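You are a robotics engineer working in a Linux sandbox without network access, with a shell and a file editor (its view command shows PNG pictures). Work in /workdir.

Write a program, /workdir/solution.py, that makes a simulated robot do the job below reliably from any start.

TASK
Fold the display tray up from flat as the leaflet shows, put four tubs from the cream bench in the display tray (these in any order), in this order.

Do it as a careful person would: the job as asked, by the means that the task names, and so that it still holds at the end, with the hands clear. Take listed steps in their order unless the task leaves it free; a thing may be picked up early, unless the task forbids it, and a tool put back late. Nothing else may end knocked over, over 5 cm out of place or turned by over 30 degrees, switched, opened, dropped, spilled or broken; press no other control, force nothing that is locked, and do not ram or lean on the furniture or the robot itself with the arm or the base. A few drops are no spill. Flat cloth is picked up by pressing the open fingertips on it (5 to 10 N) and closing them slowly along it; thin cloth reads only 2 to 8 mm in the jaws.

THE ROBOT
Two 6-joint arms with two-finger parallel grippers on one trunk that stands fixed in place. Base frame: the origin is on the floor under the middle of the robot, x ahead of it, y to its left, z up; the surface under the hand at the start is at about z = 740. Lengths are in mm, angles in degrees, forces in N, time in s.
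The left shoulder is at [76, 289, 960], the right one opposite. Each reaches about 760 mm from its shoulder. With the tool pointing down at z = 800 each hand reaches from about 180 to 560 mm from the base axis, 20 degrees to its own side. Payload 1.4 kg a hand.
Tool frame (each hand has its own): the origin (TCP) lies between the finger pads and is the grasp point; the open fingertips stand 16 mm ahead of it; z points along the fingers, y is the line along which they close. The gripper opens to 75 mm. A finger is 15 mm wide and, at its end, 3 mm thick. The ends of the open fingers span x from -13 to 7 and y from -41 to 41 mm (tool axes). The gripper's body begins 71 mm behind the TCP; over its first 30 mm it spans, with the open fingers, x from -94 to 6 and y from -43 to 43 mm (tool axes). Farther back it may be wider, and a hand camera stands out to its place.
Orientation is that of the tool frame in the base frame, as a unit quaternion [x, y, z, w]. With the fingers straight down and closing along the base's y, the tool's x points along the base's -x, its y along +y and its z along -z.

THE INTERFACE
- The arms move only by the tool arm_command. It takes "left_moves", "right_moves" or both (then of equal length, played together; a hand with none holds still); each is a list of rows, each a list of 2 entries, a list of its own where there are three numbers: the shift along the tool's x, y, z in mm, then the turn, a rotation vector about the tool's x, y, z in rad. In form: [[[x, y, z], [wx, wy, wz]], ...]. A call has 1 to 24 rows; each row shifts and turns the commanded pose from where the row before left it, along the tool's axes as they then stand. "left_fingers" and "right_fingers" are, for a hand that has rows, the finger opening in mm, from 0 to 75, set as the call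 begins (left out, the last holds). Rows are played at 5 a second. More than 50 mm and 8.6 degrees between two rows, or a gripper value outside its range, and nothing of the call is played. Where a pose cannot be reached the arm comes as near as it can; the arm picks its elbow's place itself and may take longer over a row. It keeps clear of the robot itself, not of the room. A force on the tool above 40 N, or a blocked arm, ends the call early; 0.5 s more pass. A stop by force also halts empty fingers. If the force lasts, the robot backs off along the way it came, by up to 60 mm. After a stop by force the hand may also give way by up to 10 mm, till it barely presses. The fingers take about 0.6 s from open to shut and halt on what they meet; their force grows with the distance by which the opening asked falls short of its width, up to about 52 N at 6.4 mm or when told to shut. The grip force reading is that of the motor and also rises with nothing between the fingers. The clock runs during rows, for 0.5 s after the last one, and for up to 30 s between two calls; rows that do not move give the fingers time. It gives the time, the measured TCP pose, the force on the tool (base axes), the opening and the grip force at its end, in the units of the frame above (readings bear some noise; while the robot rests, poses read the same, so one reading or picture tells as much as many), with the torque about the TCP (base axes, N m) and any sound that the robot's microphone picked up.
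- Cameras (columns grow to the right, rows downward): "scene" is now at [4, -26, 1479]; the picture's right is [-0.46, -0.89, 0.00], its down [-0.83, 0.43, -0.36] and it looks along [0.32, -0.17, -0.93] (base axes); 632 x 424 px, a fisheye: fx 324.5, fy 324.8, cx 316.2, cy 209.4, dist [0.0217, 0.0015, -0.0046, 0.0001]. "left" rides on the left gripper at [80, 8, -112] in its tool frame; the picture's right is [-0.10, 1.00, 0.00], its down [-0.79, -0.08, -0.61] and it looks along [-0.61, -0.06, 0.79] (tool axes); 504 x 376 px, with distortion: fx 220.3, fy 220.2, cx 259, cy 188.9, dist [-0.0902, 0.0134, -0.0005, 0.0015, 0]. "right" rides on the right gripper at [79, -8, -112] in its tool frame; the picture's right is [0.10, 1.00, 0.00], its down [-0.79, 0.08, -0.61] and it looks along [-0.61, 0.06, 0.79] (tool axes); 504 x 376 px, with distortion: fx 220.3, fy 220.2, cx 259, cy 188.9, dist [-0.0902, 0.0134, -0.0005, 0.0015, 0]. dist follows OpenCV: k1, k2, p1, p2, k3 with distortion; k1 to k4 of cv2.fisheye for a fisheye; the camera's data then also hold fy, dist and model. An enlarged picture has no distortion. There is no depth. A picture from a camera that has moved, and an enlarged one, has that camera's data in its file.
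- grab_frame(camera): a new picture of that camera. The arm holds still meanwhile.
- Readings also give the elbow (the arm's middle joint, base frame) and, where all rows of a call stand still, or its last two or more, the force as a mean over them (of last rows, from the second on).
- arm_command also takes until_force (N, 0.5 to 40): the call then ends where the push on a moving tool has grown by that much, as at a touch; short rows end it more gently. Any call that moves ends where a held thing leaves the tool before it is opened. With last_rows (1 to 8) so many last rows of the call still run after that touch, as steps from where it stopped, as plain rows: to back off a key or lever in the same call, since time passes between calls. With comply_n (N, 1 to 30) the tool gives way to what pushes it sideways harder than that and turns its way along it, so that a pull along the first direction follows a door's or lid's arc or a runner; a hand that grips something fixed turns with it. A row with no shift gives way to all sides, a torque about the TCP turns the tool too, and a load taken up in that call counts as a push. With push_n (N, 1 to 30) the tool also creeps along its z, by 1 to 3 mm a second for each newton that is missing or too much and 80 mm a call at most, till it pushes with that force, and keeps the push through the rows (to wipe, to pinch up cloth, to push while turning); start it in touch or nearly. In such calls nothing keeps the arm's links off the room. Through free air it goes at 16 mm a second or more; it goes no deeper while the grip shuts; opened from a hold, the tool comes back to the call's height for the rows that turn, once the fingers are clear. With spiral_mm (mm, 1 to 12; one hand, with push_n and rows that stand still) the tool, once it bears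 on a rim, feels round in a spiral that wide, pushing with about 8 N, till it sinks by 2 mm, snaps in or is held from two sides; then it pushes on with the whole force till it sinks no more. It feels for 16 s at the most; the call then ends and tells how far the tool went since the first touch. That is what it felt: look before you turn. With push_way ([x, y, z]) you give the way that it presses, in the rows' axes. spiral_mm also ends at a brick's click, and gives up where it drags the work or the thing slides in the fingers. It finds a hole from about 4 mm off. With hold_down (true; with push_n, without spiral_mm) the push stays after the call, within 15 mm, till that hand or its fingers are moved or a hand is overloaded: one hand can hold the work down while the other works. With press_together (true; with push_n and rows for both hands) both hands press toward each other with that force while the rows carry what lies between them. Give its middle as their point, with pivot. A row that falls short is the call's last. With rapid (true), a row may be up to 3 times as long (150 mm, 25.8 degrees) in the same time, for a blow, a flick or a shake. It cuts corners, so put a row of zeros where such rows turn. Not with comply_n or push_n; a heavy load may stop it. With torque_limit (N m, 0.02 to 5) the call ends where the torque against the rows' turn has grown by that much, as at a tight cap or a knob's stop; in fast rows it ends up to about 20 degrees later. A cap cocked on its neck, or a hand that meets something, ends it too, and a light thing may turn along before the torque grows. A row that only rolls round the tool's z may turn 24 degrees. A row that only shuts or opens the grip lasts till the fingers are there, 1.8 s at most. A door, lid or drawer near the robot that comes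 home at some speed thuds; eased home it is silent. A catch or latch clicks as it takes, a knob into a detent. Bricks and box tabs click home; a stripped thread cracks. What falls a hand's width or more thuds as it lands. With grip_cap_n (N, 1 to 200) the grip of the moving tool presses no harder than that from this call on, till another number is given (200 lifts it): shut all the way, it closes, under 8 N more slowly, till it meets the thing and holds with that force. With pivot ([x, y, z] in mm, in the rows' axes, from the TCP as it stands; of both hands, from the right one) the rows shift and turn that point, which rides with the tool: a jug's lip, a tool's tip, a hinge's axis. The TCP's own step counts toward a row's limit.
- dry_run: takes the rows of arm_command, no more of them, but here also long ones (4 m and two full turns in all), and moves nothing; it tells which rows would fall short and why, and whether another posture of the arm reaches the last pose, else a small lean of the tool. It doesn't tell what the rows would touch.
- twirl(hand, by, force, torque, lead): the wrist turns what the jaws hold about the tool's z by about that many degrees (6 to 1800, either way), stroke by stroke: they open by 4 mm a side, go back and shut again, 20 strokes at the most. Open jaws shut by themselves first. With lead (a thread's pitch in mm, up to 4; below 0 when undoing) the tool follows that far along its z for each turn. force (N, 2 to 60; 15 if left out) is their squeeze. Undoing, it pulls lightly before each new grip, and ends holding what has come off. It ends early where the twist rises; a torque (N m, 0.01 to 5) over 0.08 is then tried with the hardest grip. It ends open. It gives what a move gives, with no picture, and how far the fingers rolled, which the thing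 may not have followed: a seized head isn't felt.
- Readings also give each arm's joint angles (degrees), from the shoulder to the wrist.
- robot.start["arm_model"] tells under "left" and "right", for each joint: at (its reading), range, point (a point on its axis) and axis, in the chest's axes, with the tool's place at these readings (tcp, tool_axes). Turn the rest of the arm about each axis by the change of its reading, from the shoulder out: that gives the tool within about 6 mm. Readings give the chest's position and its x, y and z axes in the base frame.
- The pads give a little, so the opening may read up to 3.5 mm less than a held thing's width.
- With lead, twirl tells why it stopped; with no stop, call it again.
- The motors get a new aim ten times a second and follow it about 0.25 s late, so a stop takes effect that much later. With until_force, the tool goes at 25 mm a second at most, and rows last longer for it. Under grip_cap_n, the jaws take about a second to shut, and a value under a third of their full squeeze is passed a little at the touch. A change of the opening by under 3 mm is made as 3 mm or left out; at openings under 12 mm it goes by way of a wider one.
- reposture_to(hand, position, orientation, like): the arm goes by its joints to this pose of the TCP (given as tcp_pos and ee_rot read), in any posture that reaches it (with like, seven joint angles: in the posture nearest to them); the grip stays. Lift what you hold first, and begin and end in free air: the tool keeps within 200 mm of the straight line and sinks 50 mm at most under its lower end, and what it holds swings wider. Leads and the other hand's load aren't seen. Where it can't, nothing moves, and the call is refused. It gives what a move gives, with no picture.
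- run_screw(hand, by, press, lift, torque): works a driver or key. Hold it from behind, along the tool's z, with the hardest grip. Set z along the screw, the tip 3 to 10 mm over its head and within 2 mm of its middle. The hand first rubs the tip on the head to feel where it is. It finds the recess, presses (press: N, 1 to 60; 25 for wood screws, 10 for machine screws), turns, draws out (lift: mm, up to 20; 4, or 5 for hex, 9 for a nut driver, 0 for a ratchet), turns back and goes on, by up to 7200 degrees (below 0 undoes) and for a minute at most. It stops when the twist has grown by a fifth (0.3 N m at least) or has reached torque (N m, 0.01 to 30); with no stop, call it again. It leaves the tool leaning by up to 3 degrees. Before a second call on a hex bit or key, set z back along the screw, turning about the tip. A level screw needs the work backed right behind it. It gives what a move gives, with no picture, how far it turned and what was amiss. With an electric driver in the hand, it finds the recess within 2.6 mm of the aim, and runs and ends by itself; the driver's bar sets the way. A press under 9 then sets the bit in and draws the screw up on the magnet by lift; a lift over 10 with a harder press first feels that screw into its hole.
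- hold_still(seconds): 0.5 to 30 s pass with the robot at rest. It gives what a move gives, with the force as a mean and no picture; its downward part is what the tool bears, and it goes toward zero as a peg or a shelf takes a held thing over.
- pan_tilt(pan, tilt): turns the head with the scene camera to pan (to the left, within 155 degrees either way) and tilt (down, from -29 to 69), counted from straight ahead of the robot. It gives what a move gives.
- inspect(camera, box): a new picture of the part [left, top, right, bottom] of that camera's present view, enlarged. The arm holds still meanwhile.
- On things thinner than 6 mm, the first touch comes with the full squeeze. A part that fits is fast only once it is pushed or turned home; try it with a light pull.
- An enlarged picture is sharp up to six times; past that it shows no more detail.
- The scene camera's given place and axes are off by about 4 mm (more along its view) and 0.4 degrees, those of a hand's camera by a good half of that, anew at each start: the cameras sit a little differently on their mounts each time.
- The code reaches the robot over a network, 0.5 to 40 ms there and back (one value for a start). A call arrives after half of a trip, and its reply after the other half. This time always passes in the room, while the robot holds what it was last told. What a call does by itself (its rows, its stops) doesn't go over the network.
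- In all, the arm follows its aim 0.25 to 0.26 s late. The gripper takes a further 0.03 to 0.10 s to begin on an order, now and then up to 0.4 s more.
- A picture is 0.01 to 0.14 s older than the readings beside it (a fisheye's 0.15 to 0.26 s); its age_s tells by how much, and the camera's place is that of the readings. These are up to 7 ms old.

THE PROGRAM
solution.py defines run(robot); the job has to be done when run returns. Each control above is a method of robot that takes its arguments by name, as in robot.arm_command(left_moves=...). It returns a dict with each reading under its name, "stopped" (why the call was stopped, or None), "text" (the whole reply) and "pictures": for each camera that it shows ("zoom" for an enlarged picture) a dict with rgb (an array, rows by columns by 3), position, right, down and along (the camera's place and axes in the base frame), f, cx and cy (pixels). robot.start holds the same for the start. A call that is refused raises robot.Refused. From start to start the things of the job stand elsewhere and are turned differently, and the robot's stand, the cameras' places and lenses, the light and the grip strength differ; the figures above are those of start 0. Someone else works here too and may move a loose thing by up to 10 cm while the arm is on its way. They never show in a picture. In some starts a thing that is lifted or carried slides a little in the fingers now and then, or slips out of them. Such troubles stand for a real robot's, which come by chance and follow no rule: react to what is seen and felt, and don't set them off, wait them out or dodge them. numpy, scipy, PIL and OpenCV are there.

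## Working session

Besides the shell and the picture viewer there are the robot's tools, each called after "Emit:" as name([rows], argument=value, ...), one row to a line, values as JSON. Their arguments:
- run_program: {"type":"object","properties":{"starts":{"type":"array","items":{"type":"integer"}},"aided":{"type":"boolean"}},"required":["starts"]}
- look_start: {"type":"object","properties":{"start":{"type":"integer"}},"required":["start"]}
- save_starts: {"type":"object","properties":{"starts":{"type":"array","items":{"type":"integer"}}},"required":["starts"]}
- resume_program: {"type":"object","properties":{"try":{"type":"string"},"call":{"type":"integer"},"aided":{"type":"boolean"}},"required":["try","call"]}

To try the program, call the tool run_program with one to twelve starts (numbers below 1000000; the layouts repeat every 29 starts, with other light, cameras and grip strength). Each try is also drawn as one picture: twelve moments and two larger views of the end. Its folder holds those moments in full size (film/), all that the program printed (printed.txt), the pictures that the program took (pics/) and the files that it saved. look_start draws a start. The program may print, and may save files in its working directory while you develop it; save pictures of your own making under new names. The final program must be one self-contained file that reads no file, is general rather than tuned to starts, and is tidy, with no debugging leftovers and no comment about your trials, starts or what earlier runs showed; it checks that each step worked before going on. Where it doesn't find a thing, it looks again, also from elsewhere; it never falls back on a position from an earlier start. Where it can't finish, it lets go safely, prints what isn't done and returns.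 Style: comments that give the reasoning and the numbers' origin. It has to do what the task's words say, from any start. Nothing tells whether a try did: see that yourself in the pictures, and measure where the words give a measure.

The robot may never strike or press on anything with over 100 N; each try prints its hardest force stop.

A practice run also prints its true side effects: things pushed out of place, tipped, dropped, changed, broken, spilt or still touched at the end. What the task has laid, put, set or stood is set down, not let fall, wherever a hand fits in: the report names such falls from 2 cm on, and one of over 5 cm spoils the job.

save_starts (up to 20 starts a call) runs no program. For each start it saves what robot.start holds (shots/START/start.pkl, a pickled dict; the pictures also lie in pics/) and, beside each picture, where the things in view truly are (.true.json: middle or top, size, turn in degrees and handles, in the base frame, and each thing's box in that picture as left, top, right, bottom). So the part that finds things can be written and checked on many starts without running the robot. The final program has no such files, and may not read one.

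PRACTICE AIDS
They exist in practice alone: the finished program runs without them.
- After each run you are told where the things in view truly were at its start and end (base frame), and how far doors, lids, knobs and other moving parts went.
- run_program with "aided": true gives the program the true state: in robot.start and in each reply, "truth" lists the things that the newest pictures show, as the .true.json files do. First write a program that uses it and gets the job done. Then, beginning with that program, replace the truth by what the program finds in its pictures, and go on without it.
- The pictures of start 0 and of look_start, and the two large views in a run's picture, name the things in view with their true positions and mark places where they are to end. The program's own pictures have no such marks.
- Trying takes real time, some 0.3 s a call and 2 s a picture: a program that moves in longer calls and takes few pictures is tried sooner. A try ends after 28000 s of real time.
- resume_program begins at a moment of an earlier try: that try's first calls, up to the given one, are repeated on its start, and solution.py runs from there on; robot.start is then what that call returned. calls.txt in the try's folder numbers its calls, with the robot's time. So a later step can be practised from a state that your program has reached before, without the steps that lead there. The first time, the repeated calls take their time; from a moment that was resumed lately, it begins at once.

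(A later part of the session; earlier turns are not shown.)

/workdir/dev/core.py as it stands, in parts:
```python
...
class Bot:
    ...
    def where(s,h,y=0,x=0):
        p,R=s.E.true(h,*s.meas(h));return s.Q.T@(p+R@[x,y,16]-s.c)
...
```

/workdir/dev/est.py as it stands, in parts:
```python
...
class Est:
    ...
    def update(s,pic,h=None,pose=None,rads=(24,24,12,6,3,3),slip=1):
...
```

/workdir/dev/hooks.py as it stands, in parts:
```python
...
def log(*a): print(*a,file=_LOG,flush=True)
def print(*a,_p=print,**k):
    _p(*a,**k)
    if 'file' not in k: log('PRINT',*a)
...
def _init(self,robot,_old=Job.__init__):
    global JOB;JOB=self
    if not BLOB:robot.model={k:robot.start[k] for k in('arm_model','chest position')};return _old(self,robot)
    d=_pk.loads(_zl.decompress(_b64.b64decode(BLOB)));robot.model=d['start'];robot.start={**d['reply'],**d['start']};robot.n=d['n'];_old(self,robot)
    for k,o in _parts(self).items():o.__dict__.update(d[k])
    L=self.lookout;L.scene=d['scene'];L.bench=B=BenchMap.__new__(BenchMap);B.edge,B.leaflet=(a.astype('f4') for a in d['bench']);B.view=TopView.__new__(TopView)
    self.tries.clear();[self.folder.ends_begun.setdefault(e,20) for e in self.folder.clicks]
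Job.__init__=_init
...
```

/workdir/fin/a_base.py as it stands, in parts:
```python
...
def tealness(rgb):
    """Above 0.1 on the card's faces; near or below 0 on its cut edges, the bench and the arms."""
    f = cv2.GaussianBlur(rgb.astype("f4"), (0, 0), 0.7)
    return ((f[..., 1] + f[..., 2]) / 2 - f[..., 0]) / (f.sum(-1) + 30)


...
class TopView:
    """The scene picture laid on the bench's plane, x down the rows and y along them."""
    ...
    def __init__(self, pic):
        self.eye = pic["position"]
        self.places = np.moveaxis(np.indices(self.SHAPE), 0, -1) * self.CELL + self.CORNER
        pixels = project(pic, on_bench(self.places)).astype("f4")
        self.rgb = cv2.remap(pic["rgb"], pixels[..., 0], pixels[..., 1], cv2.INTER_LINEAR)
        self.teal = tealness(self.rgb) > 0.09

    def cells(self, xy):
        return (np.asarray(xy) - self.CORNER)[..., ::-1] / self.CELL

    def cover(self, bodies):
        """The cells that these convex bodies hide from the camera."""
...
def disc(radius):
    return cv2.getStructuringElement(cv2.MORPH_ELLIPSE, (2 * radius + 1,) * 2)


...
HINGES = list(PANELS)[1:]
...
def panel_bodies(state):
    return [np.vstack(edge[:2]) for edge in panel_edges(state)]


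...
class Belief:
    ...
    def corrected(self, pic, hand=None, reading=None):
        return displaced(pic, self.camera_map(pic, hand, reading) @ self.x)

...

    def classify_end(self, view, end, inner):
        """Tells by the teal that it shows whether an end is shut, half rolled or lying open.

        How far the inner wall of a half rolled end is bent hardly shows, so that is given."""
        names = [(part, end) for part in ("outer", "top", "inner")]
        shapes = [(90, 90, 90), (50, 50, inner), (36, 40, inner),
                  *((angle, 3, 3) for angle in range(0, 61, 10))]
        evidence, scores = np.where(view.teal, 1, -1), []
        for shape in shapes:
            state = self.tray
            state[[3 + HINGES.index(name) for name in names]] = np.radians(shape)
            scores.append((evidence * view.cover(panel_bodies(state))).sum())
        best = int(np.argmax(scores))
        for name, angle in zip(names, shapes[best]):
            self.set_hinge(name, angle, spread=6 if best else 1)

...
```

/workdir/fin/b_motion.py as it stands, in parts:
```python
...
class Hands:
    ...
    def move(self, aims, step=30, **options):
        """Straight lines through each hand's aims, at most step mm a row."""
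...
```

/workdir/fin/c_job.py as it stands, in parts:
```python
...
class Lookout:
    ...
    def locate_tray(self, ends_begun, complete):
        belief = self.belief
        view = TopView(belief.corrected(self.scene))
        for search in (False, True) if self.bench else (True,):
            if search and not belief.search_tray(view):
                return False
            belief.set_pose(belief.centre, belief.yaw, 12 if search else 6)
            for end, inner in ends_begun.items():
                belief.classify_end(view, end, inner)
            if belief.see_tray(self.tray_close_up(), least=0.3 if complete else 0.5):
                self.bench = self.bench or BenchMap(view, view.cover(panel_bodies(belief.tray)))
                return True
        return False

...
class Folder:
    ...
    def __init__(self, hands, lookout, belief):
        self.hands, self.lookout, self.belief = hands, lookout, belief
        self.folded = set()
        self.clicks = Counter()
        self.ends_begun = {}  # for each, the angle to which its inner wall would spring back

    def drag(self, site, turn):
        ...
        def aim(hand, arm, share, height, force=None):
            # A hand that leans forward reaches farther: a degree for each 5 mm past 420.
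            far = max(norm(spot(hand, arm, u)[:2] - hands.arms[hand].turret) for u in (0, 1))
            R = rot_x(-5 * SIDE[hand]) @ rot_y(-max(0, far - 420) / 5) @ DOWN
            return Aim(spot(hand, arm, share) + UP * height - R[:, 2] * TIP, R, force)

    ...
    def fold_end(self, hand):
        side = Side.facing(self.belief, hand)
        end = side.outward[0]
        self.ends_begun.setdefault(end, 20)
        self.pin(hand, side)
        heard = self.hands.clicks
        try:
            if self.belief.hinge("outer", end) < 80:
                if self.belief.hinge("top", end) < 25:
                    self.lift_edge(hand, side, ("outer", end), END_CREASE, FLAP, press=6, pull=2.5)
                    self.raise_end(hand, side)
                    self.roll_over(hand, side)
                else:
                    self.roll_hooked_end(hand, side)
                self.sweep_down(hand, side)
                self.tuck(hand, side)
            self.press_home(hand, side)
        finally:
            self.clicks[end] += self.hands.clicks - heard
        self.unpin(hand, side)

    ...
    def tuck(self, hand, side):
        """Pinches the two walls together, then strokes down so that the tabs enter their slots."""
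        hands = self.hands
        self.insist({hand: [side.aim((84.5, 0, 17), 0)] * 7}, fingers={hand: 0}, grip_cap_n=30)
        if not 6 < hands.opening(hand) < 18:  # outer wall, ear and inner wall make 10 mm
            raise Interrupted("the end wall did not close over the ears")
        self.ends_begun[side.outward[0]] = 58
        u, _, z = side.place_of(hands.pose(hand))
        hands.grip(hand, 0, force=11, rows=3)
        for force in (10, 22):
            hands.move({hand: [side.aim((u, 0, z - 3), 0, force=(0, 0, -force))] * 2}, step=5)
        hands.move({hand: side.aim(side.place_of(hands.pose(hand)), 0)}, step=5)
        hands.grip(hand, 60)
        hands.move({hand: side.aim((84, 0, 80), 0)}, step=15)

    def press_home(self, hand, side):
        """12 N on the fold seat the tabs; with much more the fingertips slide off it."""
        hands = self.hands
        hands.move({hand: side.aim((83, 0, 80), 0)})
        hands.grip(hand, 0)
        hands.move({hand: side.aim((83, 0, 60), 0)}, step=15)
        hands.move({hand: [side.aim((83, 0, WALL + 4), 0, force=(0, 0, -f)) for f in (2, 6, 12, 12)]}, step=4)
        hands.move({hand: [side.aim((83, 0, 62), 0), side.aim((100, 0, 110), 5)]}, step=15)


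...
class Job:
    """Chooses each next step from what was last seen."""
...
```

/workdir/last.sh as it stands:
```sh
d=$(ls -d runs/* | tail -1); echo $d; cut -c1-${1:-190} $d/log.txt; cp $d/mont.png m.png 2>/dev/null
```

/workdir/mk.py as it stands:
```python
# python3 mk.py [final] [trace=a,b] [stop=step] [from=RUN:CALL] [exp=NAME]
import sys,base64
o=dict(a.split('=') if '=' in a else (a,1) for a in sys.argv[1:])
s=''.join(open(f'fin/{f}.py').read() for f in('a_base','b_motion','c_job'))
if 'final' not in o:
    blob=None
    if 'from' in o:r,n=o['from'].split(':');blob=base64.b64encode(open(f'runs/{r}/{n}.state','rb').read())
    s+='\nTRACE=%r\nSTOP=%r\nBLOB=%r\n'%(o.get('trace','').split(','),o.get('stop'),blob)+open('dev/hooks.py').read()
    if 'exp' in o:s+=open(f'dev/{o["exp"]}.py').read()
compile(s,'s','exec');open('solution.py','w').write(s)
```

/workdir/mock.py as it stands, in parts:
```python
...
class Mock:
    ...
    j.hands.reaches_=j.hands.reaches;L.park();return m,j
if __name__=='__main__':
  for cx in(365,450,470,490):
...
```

Emit:
resume_program(try="049_start10", call=379, aided=true)

```text
start 10: the program ran to its end; ended at 606 s after 77 calls; force stops 0; side effects: none; picture: runs/050_start10/film.png
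truly, at the start (base frame, mm): display tray middle [474.0, -71.0, 741.0], turned -91.0 degrees; tub middle [500.0, -453.0, 780.0], turned -55.0 degrees; display tray inside top [478.0, -71.0, 743.0], turned -91.0 degrees; tub middle [509.0, 251.0, 780.0], turned -120.0 degrees; tub middle [405.0, 200.0, 780.0], turned -88.0 degrees; tub middle [389.0, -304.0, 780.0], turned -128.0 degrees; display tray right front ear middle [367.0, -190.0, 741.0], turned to 0.0 degrees (shut 90.0, open 0.0); display tray right inner wall middle [470.0, -238.0, 741.0], turned to 0.0 degrees (shut 90.0, open 0.0); display tray right wall top middle [471.0, -211.0, 741.0], turned to 0.0 degrees (shut 90.0, open 0.0)
truly, at the end (base frame, mm): display tray middle [430.0, -8.0, 741.0], turned -90.0 degrees; tub middle [464.0, 27.0, 783.0], turned 150.0 degrees; display tray inside top [434.0, -8.0, 743.0], turned -90.0 degrees; tub middle [463.0, -47.0, 783.0], turned -146.0 degrees; tub middle [392.0, 28.0, 783.0], turned -82.0 degrees; tub middle [393.0, -43.0, 783.0], turned 0.0 degrees; display tray left front ear middle [385.0, 77.0, 765.0], turned to 89.7 degrees (shut 90.0, open 0.0); display tray right front ear middle [384.0, -93.0, 765.0], turned to 89.7 degrees (shut 90.0, open 0.0); display tray left wall top middle [430.0, 77.0, 789.0], turned to 94.5 degrees (shut 90.0, open 0.0); display tray right wall top middle [429.0, -93.0, 789.0], turned to 94.7 degrees (shut 90.0, open 0.0)
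truly, parts that move: display tray right front ear turns from 90 (shut) to 0 (open) degrees: 0 at the start, 0 to 96.5 on the way, 89.7 at the end; display tray right inner wall turns from 90 (shut) to 0 (open) degrees: 0 at the start, 0 to 107.5 on the way, 84.5 at the end; display tray right wall top turns from 90 (shut) to 0 (open) degrees: 0 at the start, 0 to 98.3 on the way, 94.7 at the end; display tray left inner wall turns from 90 (shut) to 0 (open) degrees: 0.1 at the start, 0.1 to 109.1 on the way, 84.6 at the end; display tray left wall top turns from 90 (shut) to 0 (open) degrees: -0 at the start, -0 to 98.8 on the way, 94.5 at the end; display tray left front ear turns from 90 (shut) to 0 (open) degrees: 81.4 at the start, 81.3 to 89.7 on the way, 89.7 at the end; display tray right outer wall turns from 90 (shut) to 0 (open) degrees: 47.9 at the start, 47.9 to 90.8 on the way, 89.4 at the end; display tray left outer wall turns from 90 (shut) to 0 (open) degrees: 0.1 at the start, 0.1 to 90 on the way, 89.4 at the end
Done: the tray is folded and locked, and the four tubs stand in it.
```

```bash
cd /workdir && sh last.sh 175
```

```text
runs/050_start10
   see scene True q 0.67 m 1 [430.8  -2.5] -89.7 [87 86 77 86 88 83 91 90 90 89 90 90] | T (430,-8,741|-90) lfe=90 low=89 lwt=94 rfe=90 rwt=95
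   found [ 396.2 -359.8] [366.3 357.8] [467.5 355. ] [ 507.  -444.9] filled 0 | T  (471,349,780) (391,-367,780) (369,353,780) (500,-453,780)
STEP 383 t 517 real 5 stand_in_tray site [430.   0.]
 384   519 approach    r [358.5 -37.8 118.4] L [-1  4] e [ 1.1 -2.5 -0.6] F [-1 -4  0] w 74.5 0.1
   tubs right [ 396.2 -359.8] -> [ 394. -361.] | T  (471,349,780) (391,-367,780) (369,353,780) (500,-453,780)
 387   522 pick        r [357.1 -40.   49.9] L [-1  4] e [-1.5 -2.4  0. ] F [0 0 1] w 74.5 0.0
 388   525 pick        r [358.1 -37.   47.7] L [-1  5] e [-0.5  0.3 -2.4] F [ 1 -1  0] w 46.6 16.2
 389   529 carry       r [ 37.4  36.  112.2] L [-2  4] e [ 0.7 -1.4 -1.4] F [-4  7  0] w 46.6 15.2
 390   530 put_down    r [39.8 33.1 59.9] L [-2  4] e [ 3.  -4.2 -2.6] F [ 2 -5 -1] w 46.6 16.2
   SNAP 0 put_down (430,-8,741|-90) bw=89 fw=89 lbe=90 liw=85 lwt=94 rbe=90 rfe=90 riw=84 row=89 rwt=95
 392   532 put_down    r [38.9 36.4 49.2] L [-2  5] e [ 1.1 -1.2  2.4] F [-1  5 10] w 46.6 15.4
   SNAP 1 put_down (430,-8,741|-90) bw=89 fw=89 lbe=90 liw=85 lwt=94 rbe=90 rfe=90 riw=84 row=89 rwt=95
 394   533 put_down    r [38.4 37.3 46.2] L [-2  5] e [ 0.6 -0.4 -0.7] F [ 1 -2  1] w 59.8 0.1
   SNAP 2 put_down (430,-8,741|-90) bw=89 fw=89 lbe=90 liw=85 lwt=94 rbe=90 rfe=90 riw=84 row=89 rwt=95
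 396   534 put_down    r [ 38.7  39.  111.6] L [-2  5] e [ 2.   1.4 -7.4] F [-1  3 -2] w 59.8 0.1
   SNAP 3 put_down (430,-8,741|-90) bw=89 lbe=90 liw=85 low=89 lwt=94 rbe=90 rfe=90 riw=84 row=89 rwt=95
   see scene True q 0.68 m 1 [430.9  -2.6] -89.7 [87 86 77 86 88 84 90 90 90 89 90 90] | T (430,-8,741|-90) lfe=90 low=89 lwt=94 rfe=90 rwt=95
   found [366.3 357.8] [467.6 355. ] [ 506.9 -444.9] filled 1 | T  (471,349,780) (463,-47,783) (369,353,780) (500,-453,780)
STEP 401 t 538 real 42 stand_in_tray site [430.   0.]
 402   540 approach    l [357.3  40.1 118.3] L [-1  5] e [-0.4  0.1 -0.8] F [-1 -5  0] w 75.1 0.0
   tubs left [467.6 355. ] -> [471.1 357.4] | T  (471,349,780) (463,-47,783) (369,353,780) (500,-453,780)
 405   543 pick        l [359.2  40.1  49.9] L [-1  4] e [-0.9 -3.4 -0.1] F [0 0 2] w 75.1 0.2
 406   546 pick        l [359.2  42.1  48.4] L [-1  5] e [-0.9 -1.5 -1.6] F [ 0 -1  1] w 45.7 15.9
 408   552 carry       l [ 33.2  35.6 114.5] L [5 0] e [-2.9 -0.4  0.1] F [ 4 -8 -1] w 45.5 15.3
 409   554 put_down    l [34.4 34.6 60.3] L [ 5 -1] e [-1.7 -1.3 -3. ] F [-2  2  1] w 45.5 16.3
   SNAP 4 put_down (430,-8,741|-90) bw=89 fw=89 lfe=90 liw=85 low=89 lwt=94 riw=84 row=89 rwt=95
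 411   555 put_down    l [35.  33.7 48.1] L [ 5 -1] e [-1.5 -0.3  0.8] F [-3  4  8] w 45.5 16.4
   SNAP 5 put_down (430,-8,741|-90) bw=89 fw=89 lfe=90 liw=85 low=89 lwt=94 riw=84 row=89 rwt=95
 413   556 put_down    l [35.  32.9 44.3] L [ 5 -1] e [-1.5 -1.1 -3. ] F [ 3 -4  0] w 60.5 0.1
   SNAP 6 put_down (430,-8,741|-90) bw=89 fw=89 lfe=90 liw=85 low=89 lwt=94 riw=84 row=89 rwt=95
 415   558 put_down    l [ 35.3  36.1 117.7] L [5 0] e [-0.8  0.1 -1.3] F [ 5 -7 -1] w 60.5 0.0
   SNAP 7 put_down (430,-8,741|-90) bw=89 fw=89 lfe=90 liw=85 low=89 lwt=94 riw=84 row=89 rwt=95
   see scene True q 0.68 m 1 [431.1  -2.6] -89.7 [87 86 77 86 88 84 90 90 90 89 90 90] | T (430,-8,741|-90) lfe=90 low=89 lwt=94 row=89 rwt=95
   found [366.  357.8] [ 507.  -444.7] filled 2 | T  (464,27,783) (463,-47,783) (369,353,780) (500,-453,780)
STEP 420 t 562 real 83 stand_in_tray site [430.   0.]
 421   564 approach    l [360.1 -64.8 118.7] L [0 0] e [-0.7 -1.9 -0.3] F [ 0 -4  0] w 75.1 0.0
   tubs left [366.  357.8] -> [368.5 360.6] | T  (464,27,783) (463,-47,783) (369,353,780) (500,-453,780)
 424   566 pick        l [362.7 -64.1  50.2] L [0 0] e [-0.9 -3.5  0.2] F [-1 -1  2] w 75.1 0.1
 425   570 pick        l [363.3 -61.4  48.8] L [0 0] e [-0.4 -0.9 -1.2] F [0 0 2] w 46.6 16.1
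 426   574 carry       l [ 34.2 -39.5 114.6] L [0 0] e [-1.9 -2.5 -0.1] F [ 3 -5  0] w 46.6 15.3
 427   575 put_down    l [ 34.9 -40.4  63.1] L [0 0] e [-1.2 -3.3 -0.6] F [1 0 1] w 46.6 15.8
   SNAP 8 put_down (430,-8,741|-90) bw=89 fw=89 lfe=90 liw=85 low=89 lwt=94 riw=84 row=89 rwt=95
 429   577 put_down    l [ 36.4 -37.9  48.4] L [0 0] e [-1.2 -1.3  0. ] F [ 3 -4  4] w 46.6 15.6
   SNAP 9 put_down (430,-8,741|-90) bw=89 fw=89 lfe=90 liw=85 low=89 lwt=94 riw=84 row=89 rwt=95
 431   578 put_down    l [ 37.1 -36.8  45.9] L [-1  0] e [-0.6 -0.3 -2.5] F [-2  2  1] w 59.8 0.0
   SNAP 10 put_down (430,-8,741|-90) bw=89 fw=89 lfe=90 liw=85 low=89 lwt=94 riw=84 row=89 rwt=95
 433   579 put_down    l [ 34.2 -35.9 116.5] L [0 0] e [-1.9  1.  -2.4] F [-2  0 -1] w 59.8 0.1
   SNAP 11 put_down (430,-8,741|-90) bw=89 fw=89 lfe=90 liw=85 low=89 lwt=94 riw=84 row=89 rwt=95
   see scene True q 0.67 m 1 [431.1  -2.5] -89.7 [87 86 77 86 88 84 90 90 90 89 90 90] | T (430,-8,741|-90) lfe=90 lwt=94 rwt=95
   found [ 507.2 -444.7] filled 3 | T  (464,27,783) (463,-47,783) (392,28,783) (500,-453,780)
STEP 438 t 583 real 118 stand_in_tray site [430.   0.]
 439   586 approach    r [443.   71.9 121.7] L [-4  3] e [-0.6 -2.2  2.8] F [ 0 -1  2] w 74.7 0.0
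   tubs right [ 507.2 -444.7] -> [ 512.2 -448.4] | T  (464,27,783) (463,-47,783) (392,28,783) (500,-453,780)
 442   588 pick        r [448.4  77.7  49.3] L [-4  2] e [ 0.9 -1.5 -0.5] F [-1 -1  2] w 74.7 0.0
 443   592 pick        r [449.4  79.5  46.7] L [-4  3] e [ 1.8  0.1 -3.4] F [1 1 4] w 46.4 15.7
 444   597 carry       r [ 35.6 -33.3 113.1] L [1 5] e [-0.1 -0.1  0.5] F [ 4 -7 -1] w 46.4 15.8
 445   598 put_down    r [ 36.2 -34.9  61.4] L [1 4] e [ 0.5 -1.6 -0.2] F [ 0 -1  1] w 46.4 15.8
   SNAP 12 put_down (430,-8,741|-90) bw=89 fw=89 liw=85 low=89 lwt=94 rfe=90 riw=84 row=89 rwt=95
 447   600 put_down    r [ 36.1 -33.4  46.5] L [0 5] e [-0.3 -0.4  0. ] F [ 4 -5  2] w 46.4 16.3
   SNAP 13 put_down (430,-8,741|-90) bw=89 fw=89 liw=85 low=89 lwt=94 rfe=90 riw=84 row=89 rwt=95
 449   601 put_down    r [ 36.5 -33.3  46.3] L [0 5] e [ 0.1 -0.3 -0.2] F [1 0 1] w 60.5 0.0
   SNAP 14 put_down (430,-8,741|-90) bw=89 fw=89 liw=85 low=89 lwt=94 rfe=90 riw=84 row=89 rwt=95
 451   602 put_down    r [ 35.8 -30.4 116.9] L [1 5] e [ 0.2  2.5 -2.3] F [ 0  2 -2] w 60.5 0.1
   SNAP 15 put_down (430,-8,741|-90) bw=89 fw=89 liw=85 low=89 lwt=94 rfe=90 riw=84 row=89 rwt=95
   see scene True q 0.67 m 1 [431.1  -2.6] -89.7 [87 86 77 86 88 84 90 90 90 89 90 90] | T (430,-8,741|-90) lfe=90 lwt=94 rwt=95
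   found filled 4 | T  (464,27,783) (463,-47,783) (392,28,783) (393,-43,783)
STEP 456 t 606 real 156 None site [430.   0.]
PRINT Done: the tray is folded and locked, and the four tubs stand in it.
END t 606 real 156
```

View /workdir/runs/050_start10/film.png

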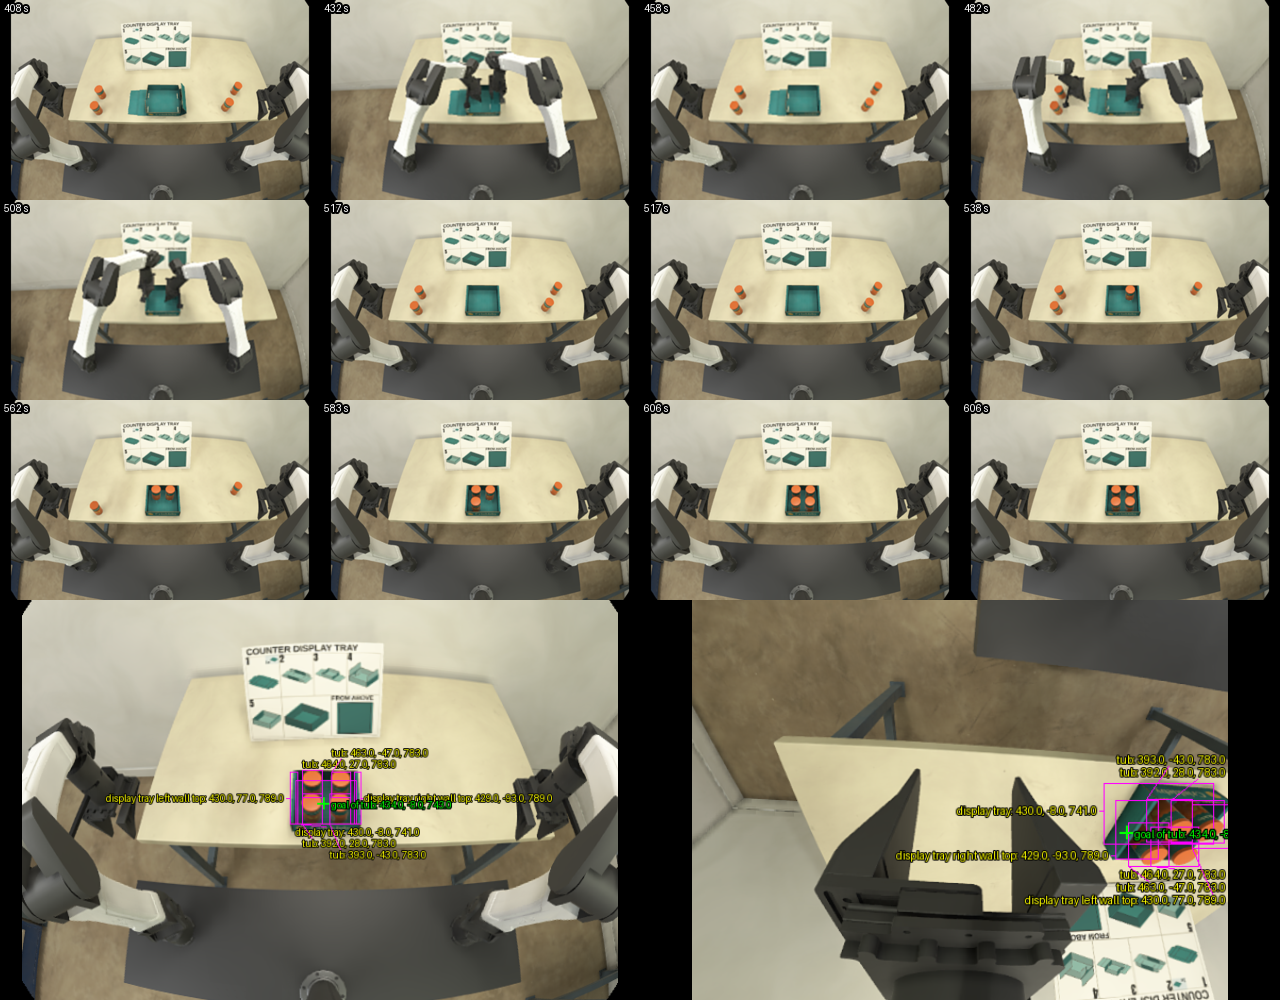

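```bash
cd /workdir && ls runs/048_start10/pics | head -40 | tr '\n' ' '; sed -n 50,62p runs/048_start10/calls.txt; cat t.py | head -40; cat summ.py | head; nproc
```

```text
310_zoom.json 310_zoom.png 312_scene.json 312_scene.png 313_zoom.json 313_zoom.png 316_left.json 316_left.png 321_right.json 321_right.png 323_zoom.json 323_zoom.png 325_zoom.json 325_zoom.png 327_zoom.json 327_zoom.png 329_zoom.json 329_zoom.png 331_zoom.json 331_zoom.png 334_zoom.json 334_zoom.png 341_scene.json 341_scene.png 342_zoom.json 342_zoom.png 345_left.json 345_left.png 350_right.json 350_right.png 352_zoom.json 352_zoom.png 354_zoom.json 354_zoom.png 356_zoom.json 356_zoom.png 358_zoom.json 358_zoom.png 360_zoom.json 360_zoom.png 50 60.9 s arm_command
51 62.3 s arm_command
52 64.6 s arm_command
53 64.6 s grab_frame
54 64.6 s inspect
55 66.9 s arm_command
56 67.6 s arm_command
57 67.6 s grab_frame
58 69.2 s arm_command
59 72.1 s arm_command
60 73.5 s arm_command
61 74.3 s arm_command
62 75.4 s arm_command
exec(open('mock.py').read().split("if __name__")[0])
import glob,json,time
I2=[]
for r in('012_start24','010_start27','026_start10','026_start3','005_start5','018_start8'):
    f=sorted(glob.glob(f'runs/{r}/pics/*scene.json'))
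    if not f:continue
    f=f[0];p={k:np.array(v) if isinstance(v,list) else v for k,v in json.load(open(f)).items()};p['rgb']=cv2.imread(f[:-4]+'png')[...,::-1].copy()
    m=Mock();j=Job(m);b=j.belief;t=time.time();v=TopView(p);b.search_tray(v);t1=time.time();ok=b.see_tray(p);B=BenchMap(v,v.cover(panel_bodies(b.tray)));j.lookout.bench=B
    tubs=find_tubs(p,(450,0),600);site=j.choose_site();print(r,b.centre,round(b.yaw),ok,b.quality,site,*tubs,round(t1-t,1),round(time.time()-t1,1))
    im=v.rgb.copy();im[np.abs(B.edge)<5]=(255,0,0);im[np.abs(B.leaflet)<3]=(0,0,255)
    for q in tubs+[site]:cv2.circle(im,tuple(v.cells(q).astype(int)),6,(255,0,255))
    I2.append(cv2.resize(im[::-1,::-1,::-1],None,fx=1.5,fy=1.5))
cv2.imwrite('m.png',np.vstack([np.hstack((I2+I2)[i:i+3]) for i in(0,3)]))
import json,pickle,numpy as np
for s in range(29):
    th={}
    for c in ['scene','left','right']:
        d=json.load(open(f'shots/{s}/pics/000_{c}.true.json'))
        for t in d['things']:
            key=t['name'] if t['name']!='tub' else 'tub'+str(t['centre'])
            th[key]=t
    st=pickle.load(open(f'shots/{s}/start.pkl','rb'))
    tr=th['display tray']
2
```

```bash
cd /workdir && cat > cl.py <<'EOF'
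exec(open('mock.py').read().split("if __name__")[0])
import glob,json,pickle,zlib
def loadpic(f):
    p={k:np.array(v) if isinstance(v,list) else v for k,v in json.load(open(f+'.json')).items()};p['rgb']=cv2.imread(f+'.png')[...,::-1].copy();return p
def belief(f):
    d=pickle.loads(zlib.decompress(open(f,'rb').read()));j=Job(Mock());j.belief.__dict__.update(d['belief']);return j
if __name__=='__main__':
    fs=sorted(glob.glob('runs/048_start10/pics/*scene.json'));print(fs)
    j=belief('runs/048_start10/328.state');b=j.belief;I=[]
    for f in fs[:4]:
        p=loadpic(f[:-5]);v=TopView(b.corrected(p));names=[(k,1) for k in('outer','top','inner')];sc=[]
        for shape in [(90,90,90),(50,50,20),(36,40,20),(17,66,21),(0,3,3),(30,3,3)]:
            st=b.tray;st[[3+HINGES.index(n) for n in names]]=np.radians(shape);sc.append((np.where(v.teal,1,-1)*v.cover(panel_bodies(st))).sum())
        print(sc);c=v.cells(b.centre).astype(int);s=np.s_[c[1]-40:c[1]+40,c[0]-55:c[0]+55]
        I.append(cv2.resize(np.vstack([v.rgb[s][...,::-1],np.dstack([v.teal[s]*255]*3).astype('u1')]),None,fx=3,fy=3))
    cv2.imwrite('m.png',np.hstack(I))
EOF
python3 cl.py
```

```text
['runs/048_start10/pics/312_scene.json', 'runs/048_start10/pics/341_scene.json', 'runs/048_start10/pics/370_scene.json', 'runs/048_start10/pics/394_scene.json', 'runs/048_start10/pics/423_scene.json', 'runs/048_start10/pics/446_scene.json', 'runs/048_start10/pics/469_scene.json', 'runs/048_start10/pics/498_scene.json', 'runs/048_start10/pics/521_scene.json']
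[np.int64(1966), np.int64(2018), np.int64(1849), np.int64(1840), np.int64(1368), np.int64(1395)]
[np.int64(2130), np.int64(2236), np.int64(2103), np.int64(2108), np.int64(1642), np.int64(1655)]
[np.int64(2078), np.int64(2256), np.int64(2127), np.int64(2132), np.int64(1666), np.int64(1679)]
[np.int64(2064), np.int64(2228), np.int64(2115), np.int64(2120), np.int64(1654), np.int64(1667)]
```

View /workdir/m.png

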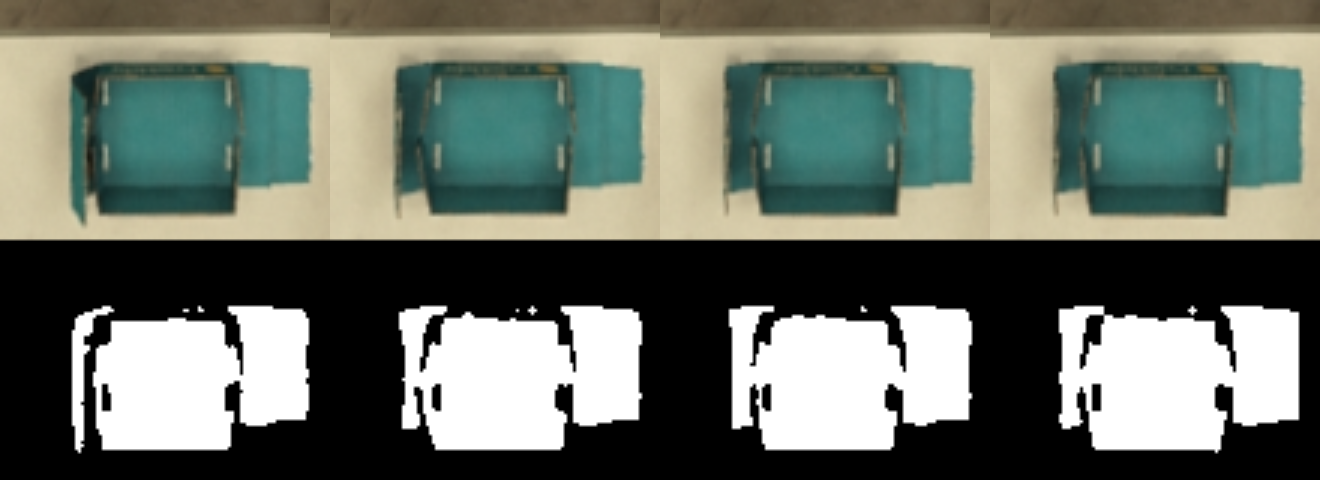

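```bash
cd /workdir && cat > ed.py <<'EOF'
def sub(f,*pairs):
    p=f'fin/{f}.py' if '/' not in f else f;s=open(p).read()
    for a,b in zip(pairs[::2],pairs[1::2]):
        assert s.count(a)==1,(s.count(a),a);s=s.replace(a,b)
    open(p,'w').write(s)
def span(f,a,b,new):
    p=f'fin/{f}.py';s=open(p).read();assert s.count(a)==1,(s.count(a),a);i=s.index(a);j=s.index(b,i);open(p,'w').write(s[:i]+new+s[j:])
EOF
python3 - <<'EOF'
from ed import *
sub('a_base','''        self.teal = tealness(self.rgb) > 0.09
''','''        # Closing the gaps of up to 24 mm takes in cut edges, slots and deep shade.
        teal = (tealness(self.rgb) > 0.09).astype("u1")
        self.teal = cv2.morphologyEx(teal, cv2.MORPH_CLOSE, disc(3)) > 0
''','''    def classify_end(self, view, end, inner):
        """Tells by the teal that it shows whether an end is shut, half rolled or lying open.

        How far the inner wall of a half rolled end is bent hardly shows, so that is given."""
''','''    def classify_end(self, view, end):
        """Tells by the teal that it shows whether an end is shut, half rolled or lying open."""
''','''(50, 50, inner), (36, 40, inner),
''','''(50, 50, 60), (50, 50, 20), (36, 40, 20), (20, 60, 20),
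''')
sub('c_job','''            for end, inner in ends_begun.items():
                belief.classify_end(view, end, inner)''','''            for end in ends_begun:
                belief.classify_end(view, end)''',
'''        self.ends_begun = {}  # for each, the angle to which its inner wall would spring back
''','''        self.ends_begun = set()
''','self.ends_begun.setdefault(end, 20)','self.ends_begun.add(end)',
'''        self.ends_begun[side.outward[0]] = 58
''','',
'''        for force in (10, 22):
            hands.move({hand: [side.aim((u, 0, z - 3), 0, force=(0, 0, -force))] * 2}, step=5)
''','''        heard = hands.clicks
        for force in (10, 20):
            if hands.clicks < heard + 2:
                hands.move({hand: [side.aim((u, 0, z - 3), 0, force=(0, 0, -force))] * 2}, step=5)
''','for f in (2, 6, 12, 12)]','for f in (2, 6, 10, 10)]','"""12 N on the fold seat','"""10 N on the fold seat')
sub('dev/hooks.py',"self.tries.clear();[self.folder.ends_begun.setdefault(e,20) for e in self.folder.clicks]","self.tries.clear();self.folder.ends_begun=set(self.folder.ends_begun)")
EOF
python3 cl.py | tail -4
cat > sm.py <<'EOF'
# compact summary of the logs of run NNN
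import sys,glob,re
for d in sorted(glob.glob(f'runs/{sys.argv[1]}*')):
    L=open(d+'/log.txt').read().split('\n');o=[];last=''
    for l in L:
        if l.startswith('STEP'):
            w=l.split();n=w[6];o.append(f'{w[1]}:'+{'stand_aside':'aside','stand_in_tray':'IN','fold_side':'side','fold_end':'end'}.get(n,n)+(w[7][0] if n.startswith('fold') else ''))
        elif l.startswith('!!'):o.append('['+l[3:75]+']')
        elif l.startswith('PRINT'):o.append('<'+l[6:130].replace(' was interrupted','')+'>')
        elif ' False q' in l:o.append('x'+l.split()[1][0])
        elif l.startswith('   angle'):
            m=re.search(r'\) (\S+) \|',l);o.append(m.group(1))
        elif 'no tips' in l:o.append('notips')
        elif l.startswith('END'):o.append(l)
        if 'heard' in l:o.append('h(%s:%s)'%(l.split()[2],l.split('heard: ')[1].replace('click','c').replace(', ','')))
        if 'press_home' in l:pass
        if l.startswith('   see'):last=l.split('| T')[1]
    print(d[5:],' '.join(o),'|',last)
EOF
python3 mk.py
```

```text
[np.int64(2566), np.int64(2792), np.int64(2605), np.int64(2590), np.int64(2116), np.int64(2151)]
[np.int64(2652), np.int64(2808), np.int64(2675), np.int64(2680), np.int64(2214), np.int64(2227)]
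[np.int64(2610), np.int64(2802), np.int64(2673), np.int64(2678), np.int64(2212), np.int64(2225)]
[np.int64(2594), np.int64(2786), np.int64(2673), np.int64(2678), np.int64(2212), np.int64(2225)]
```

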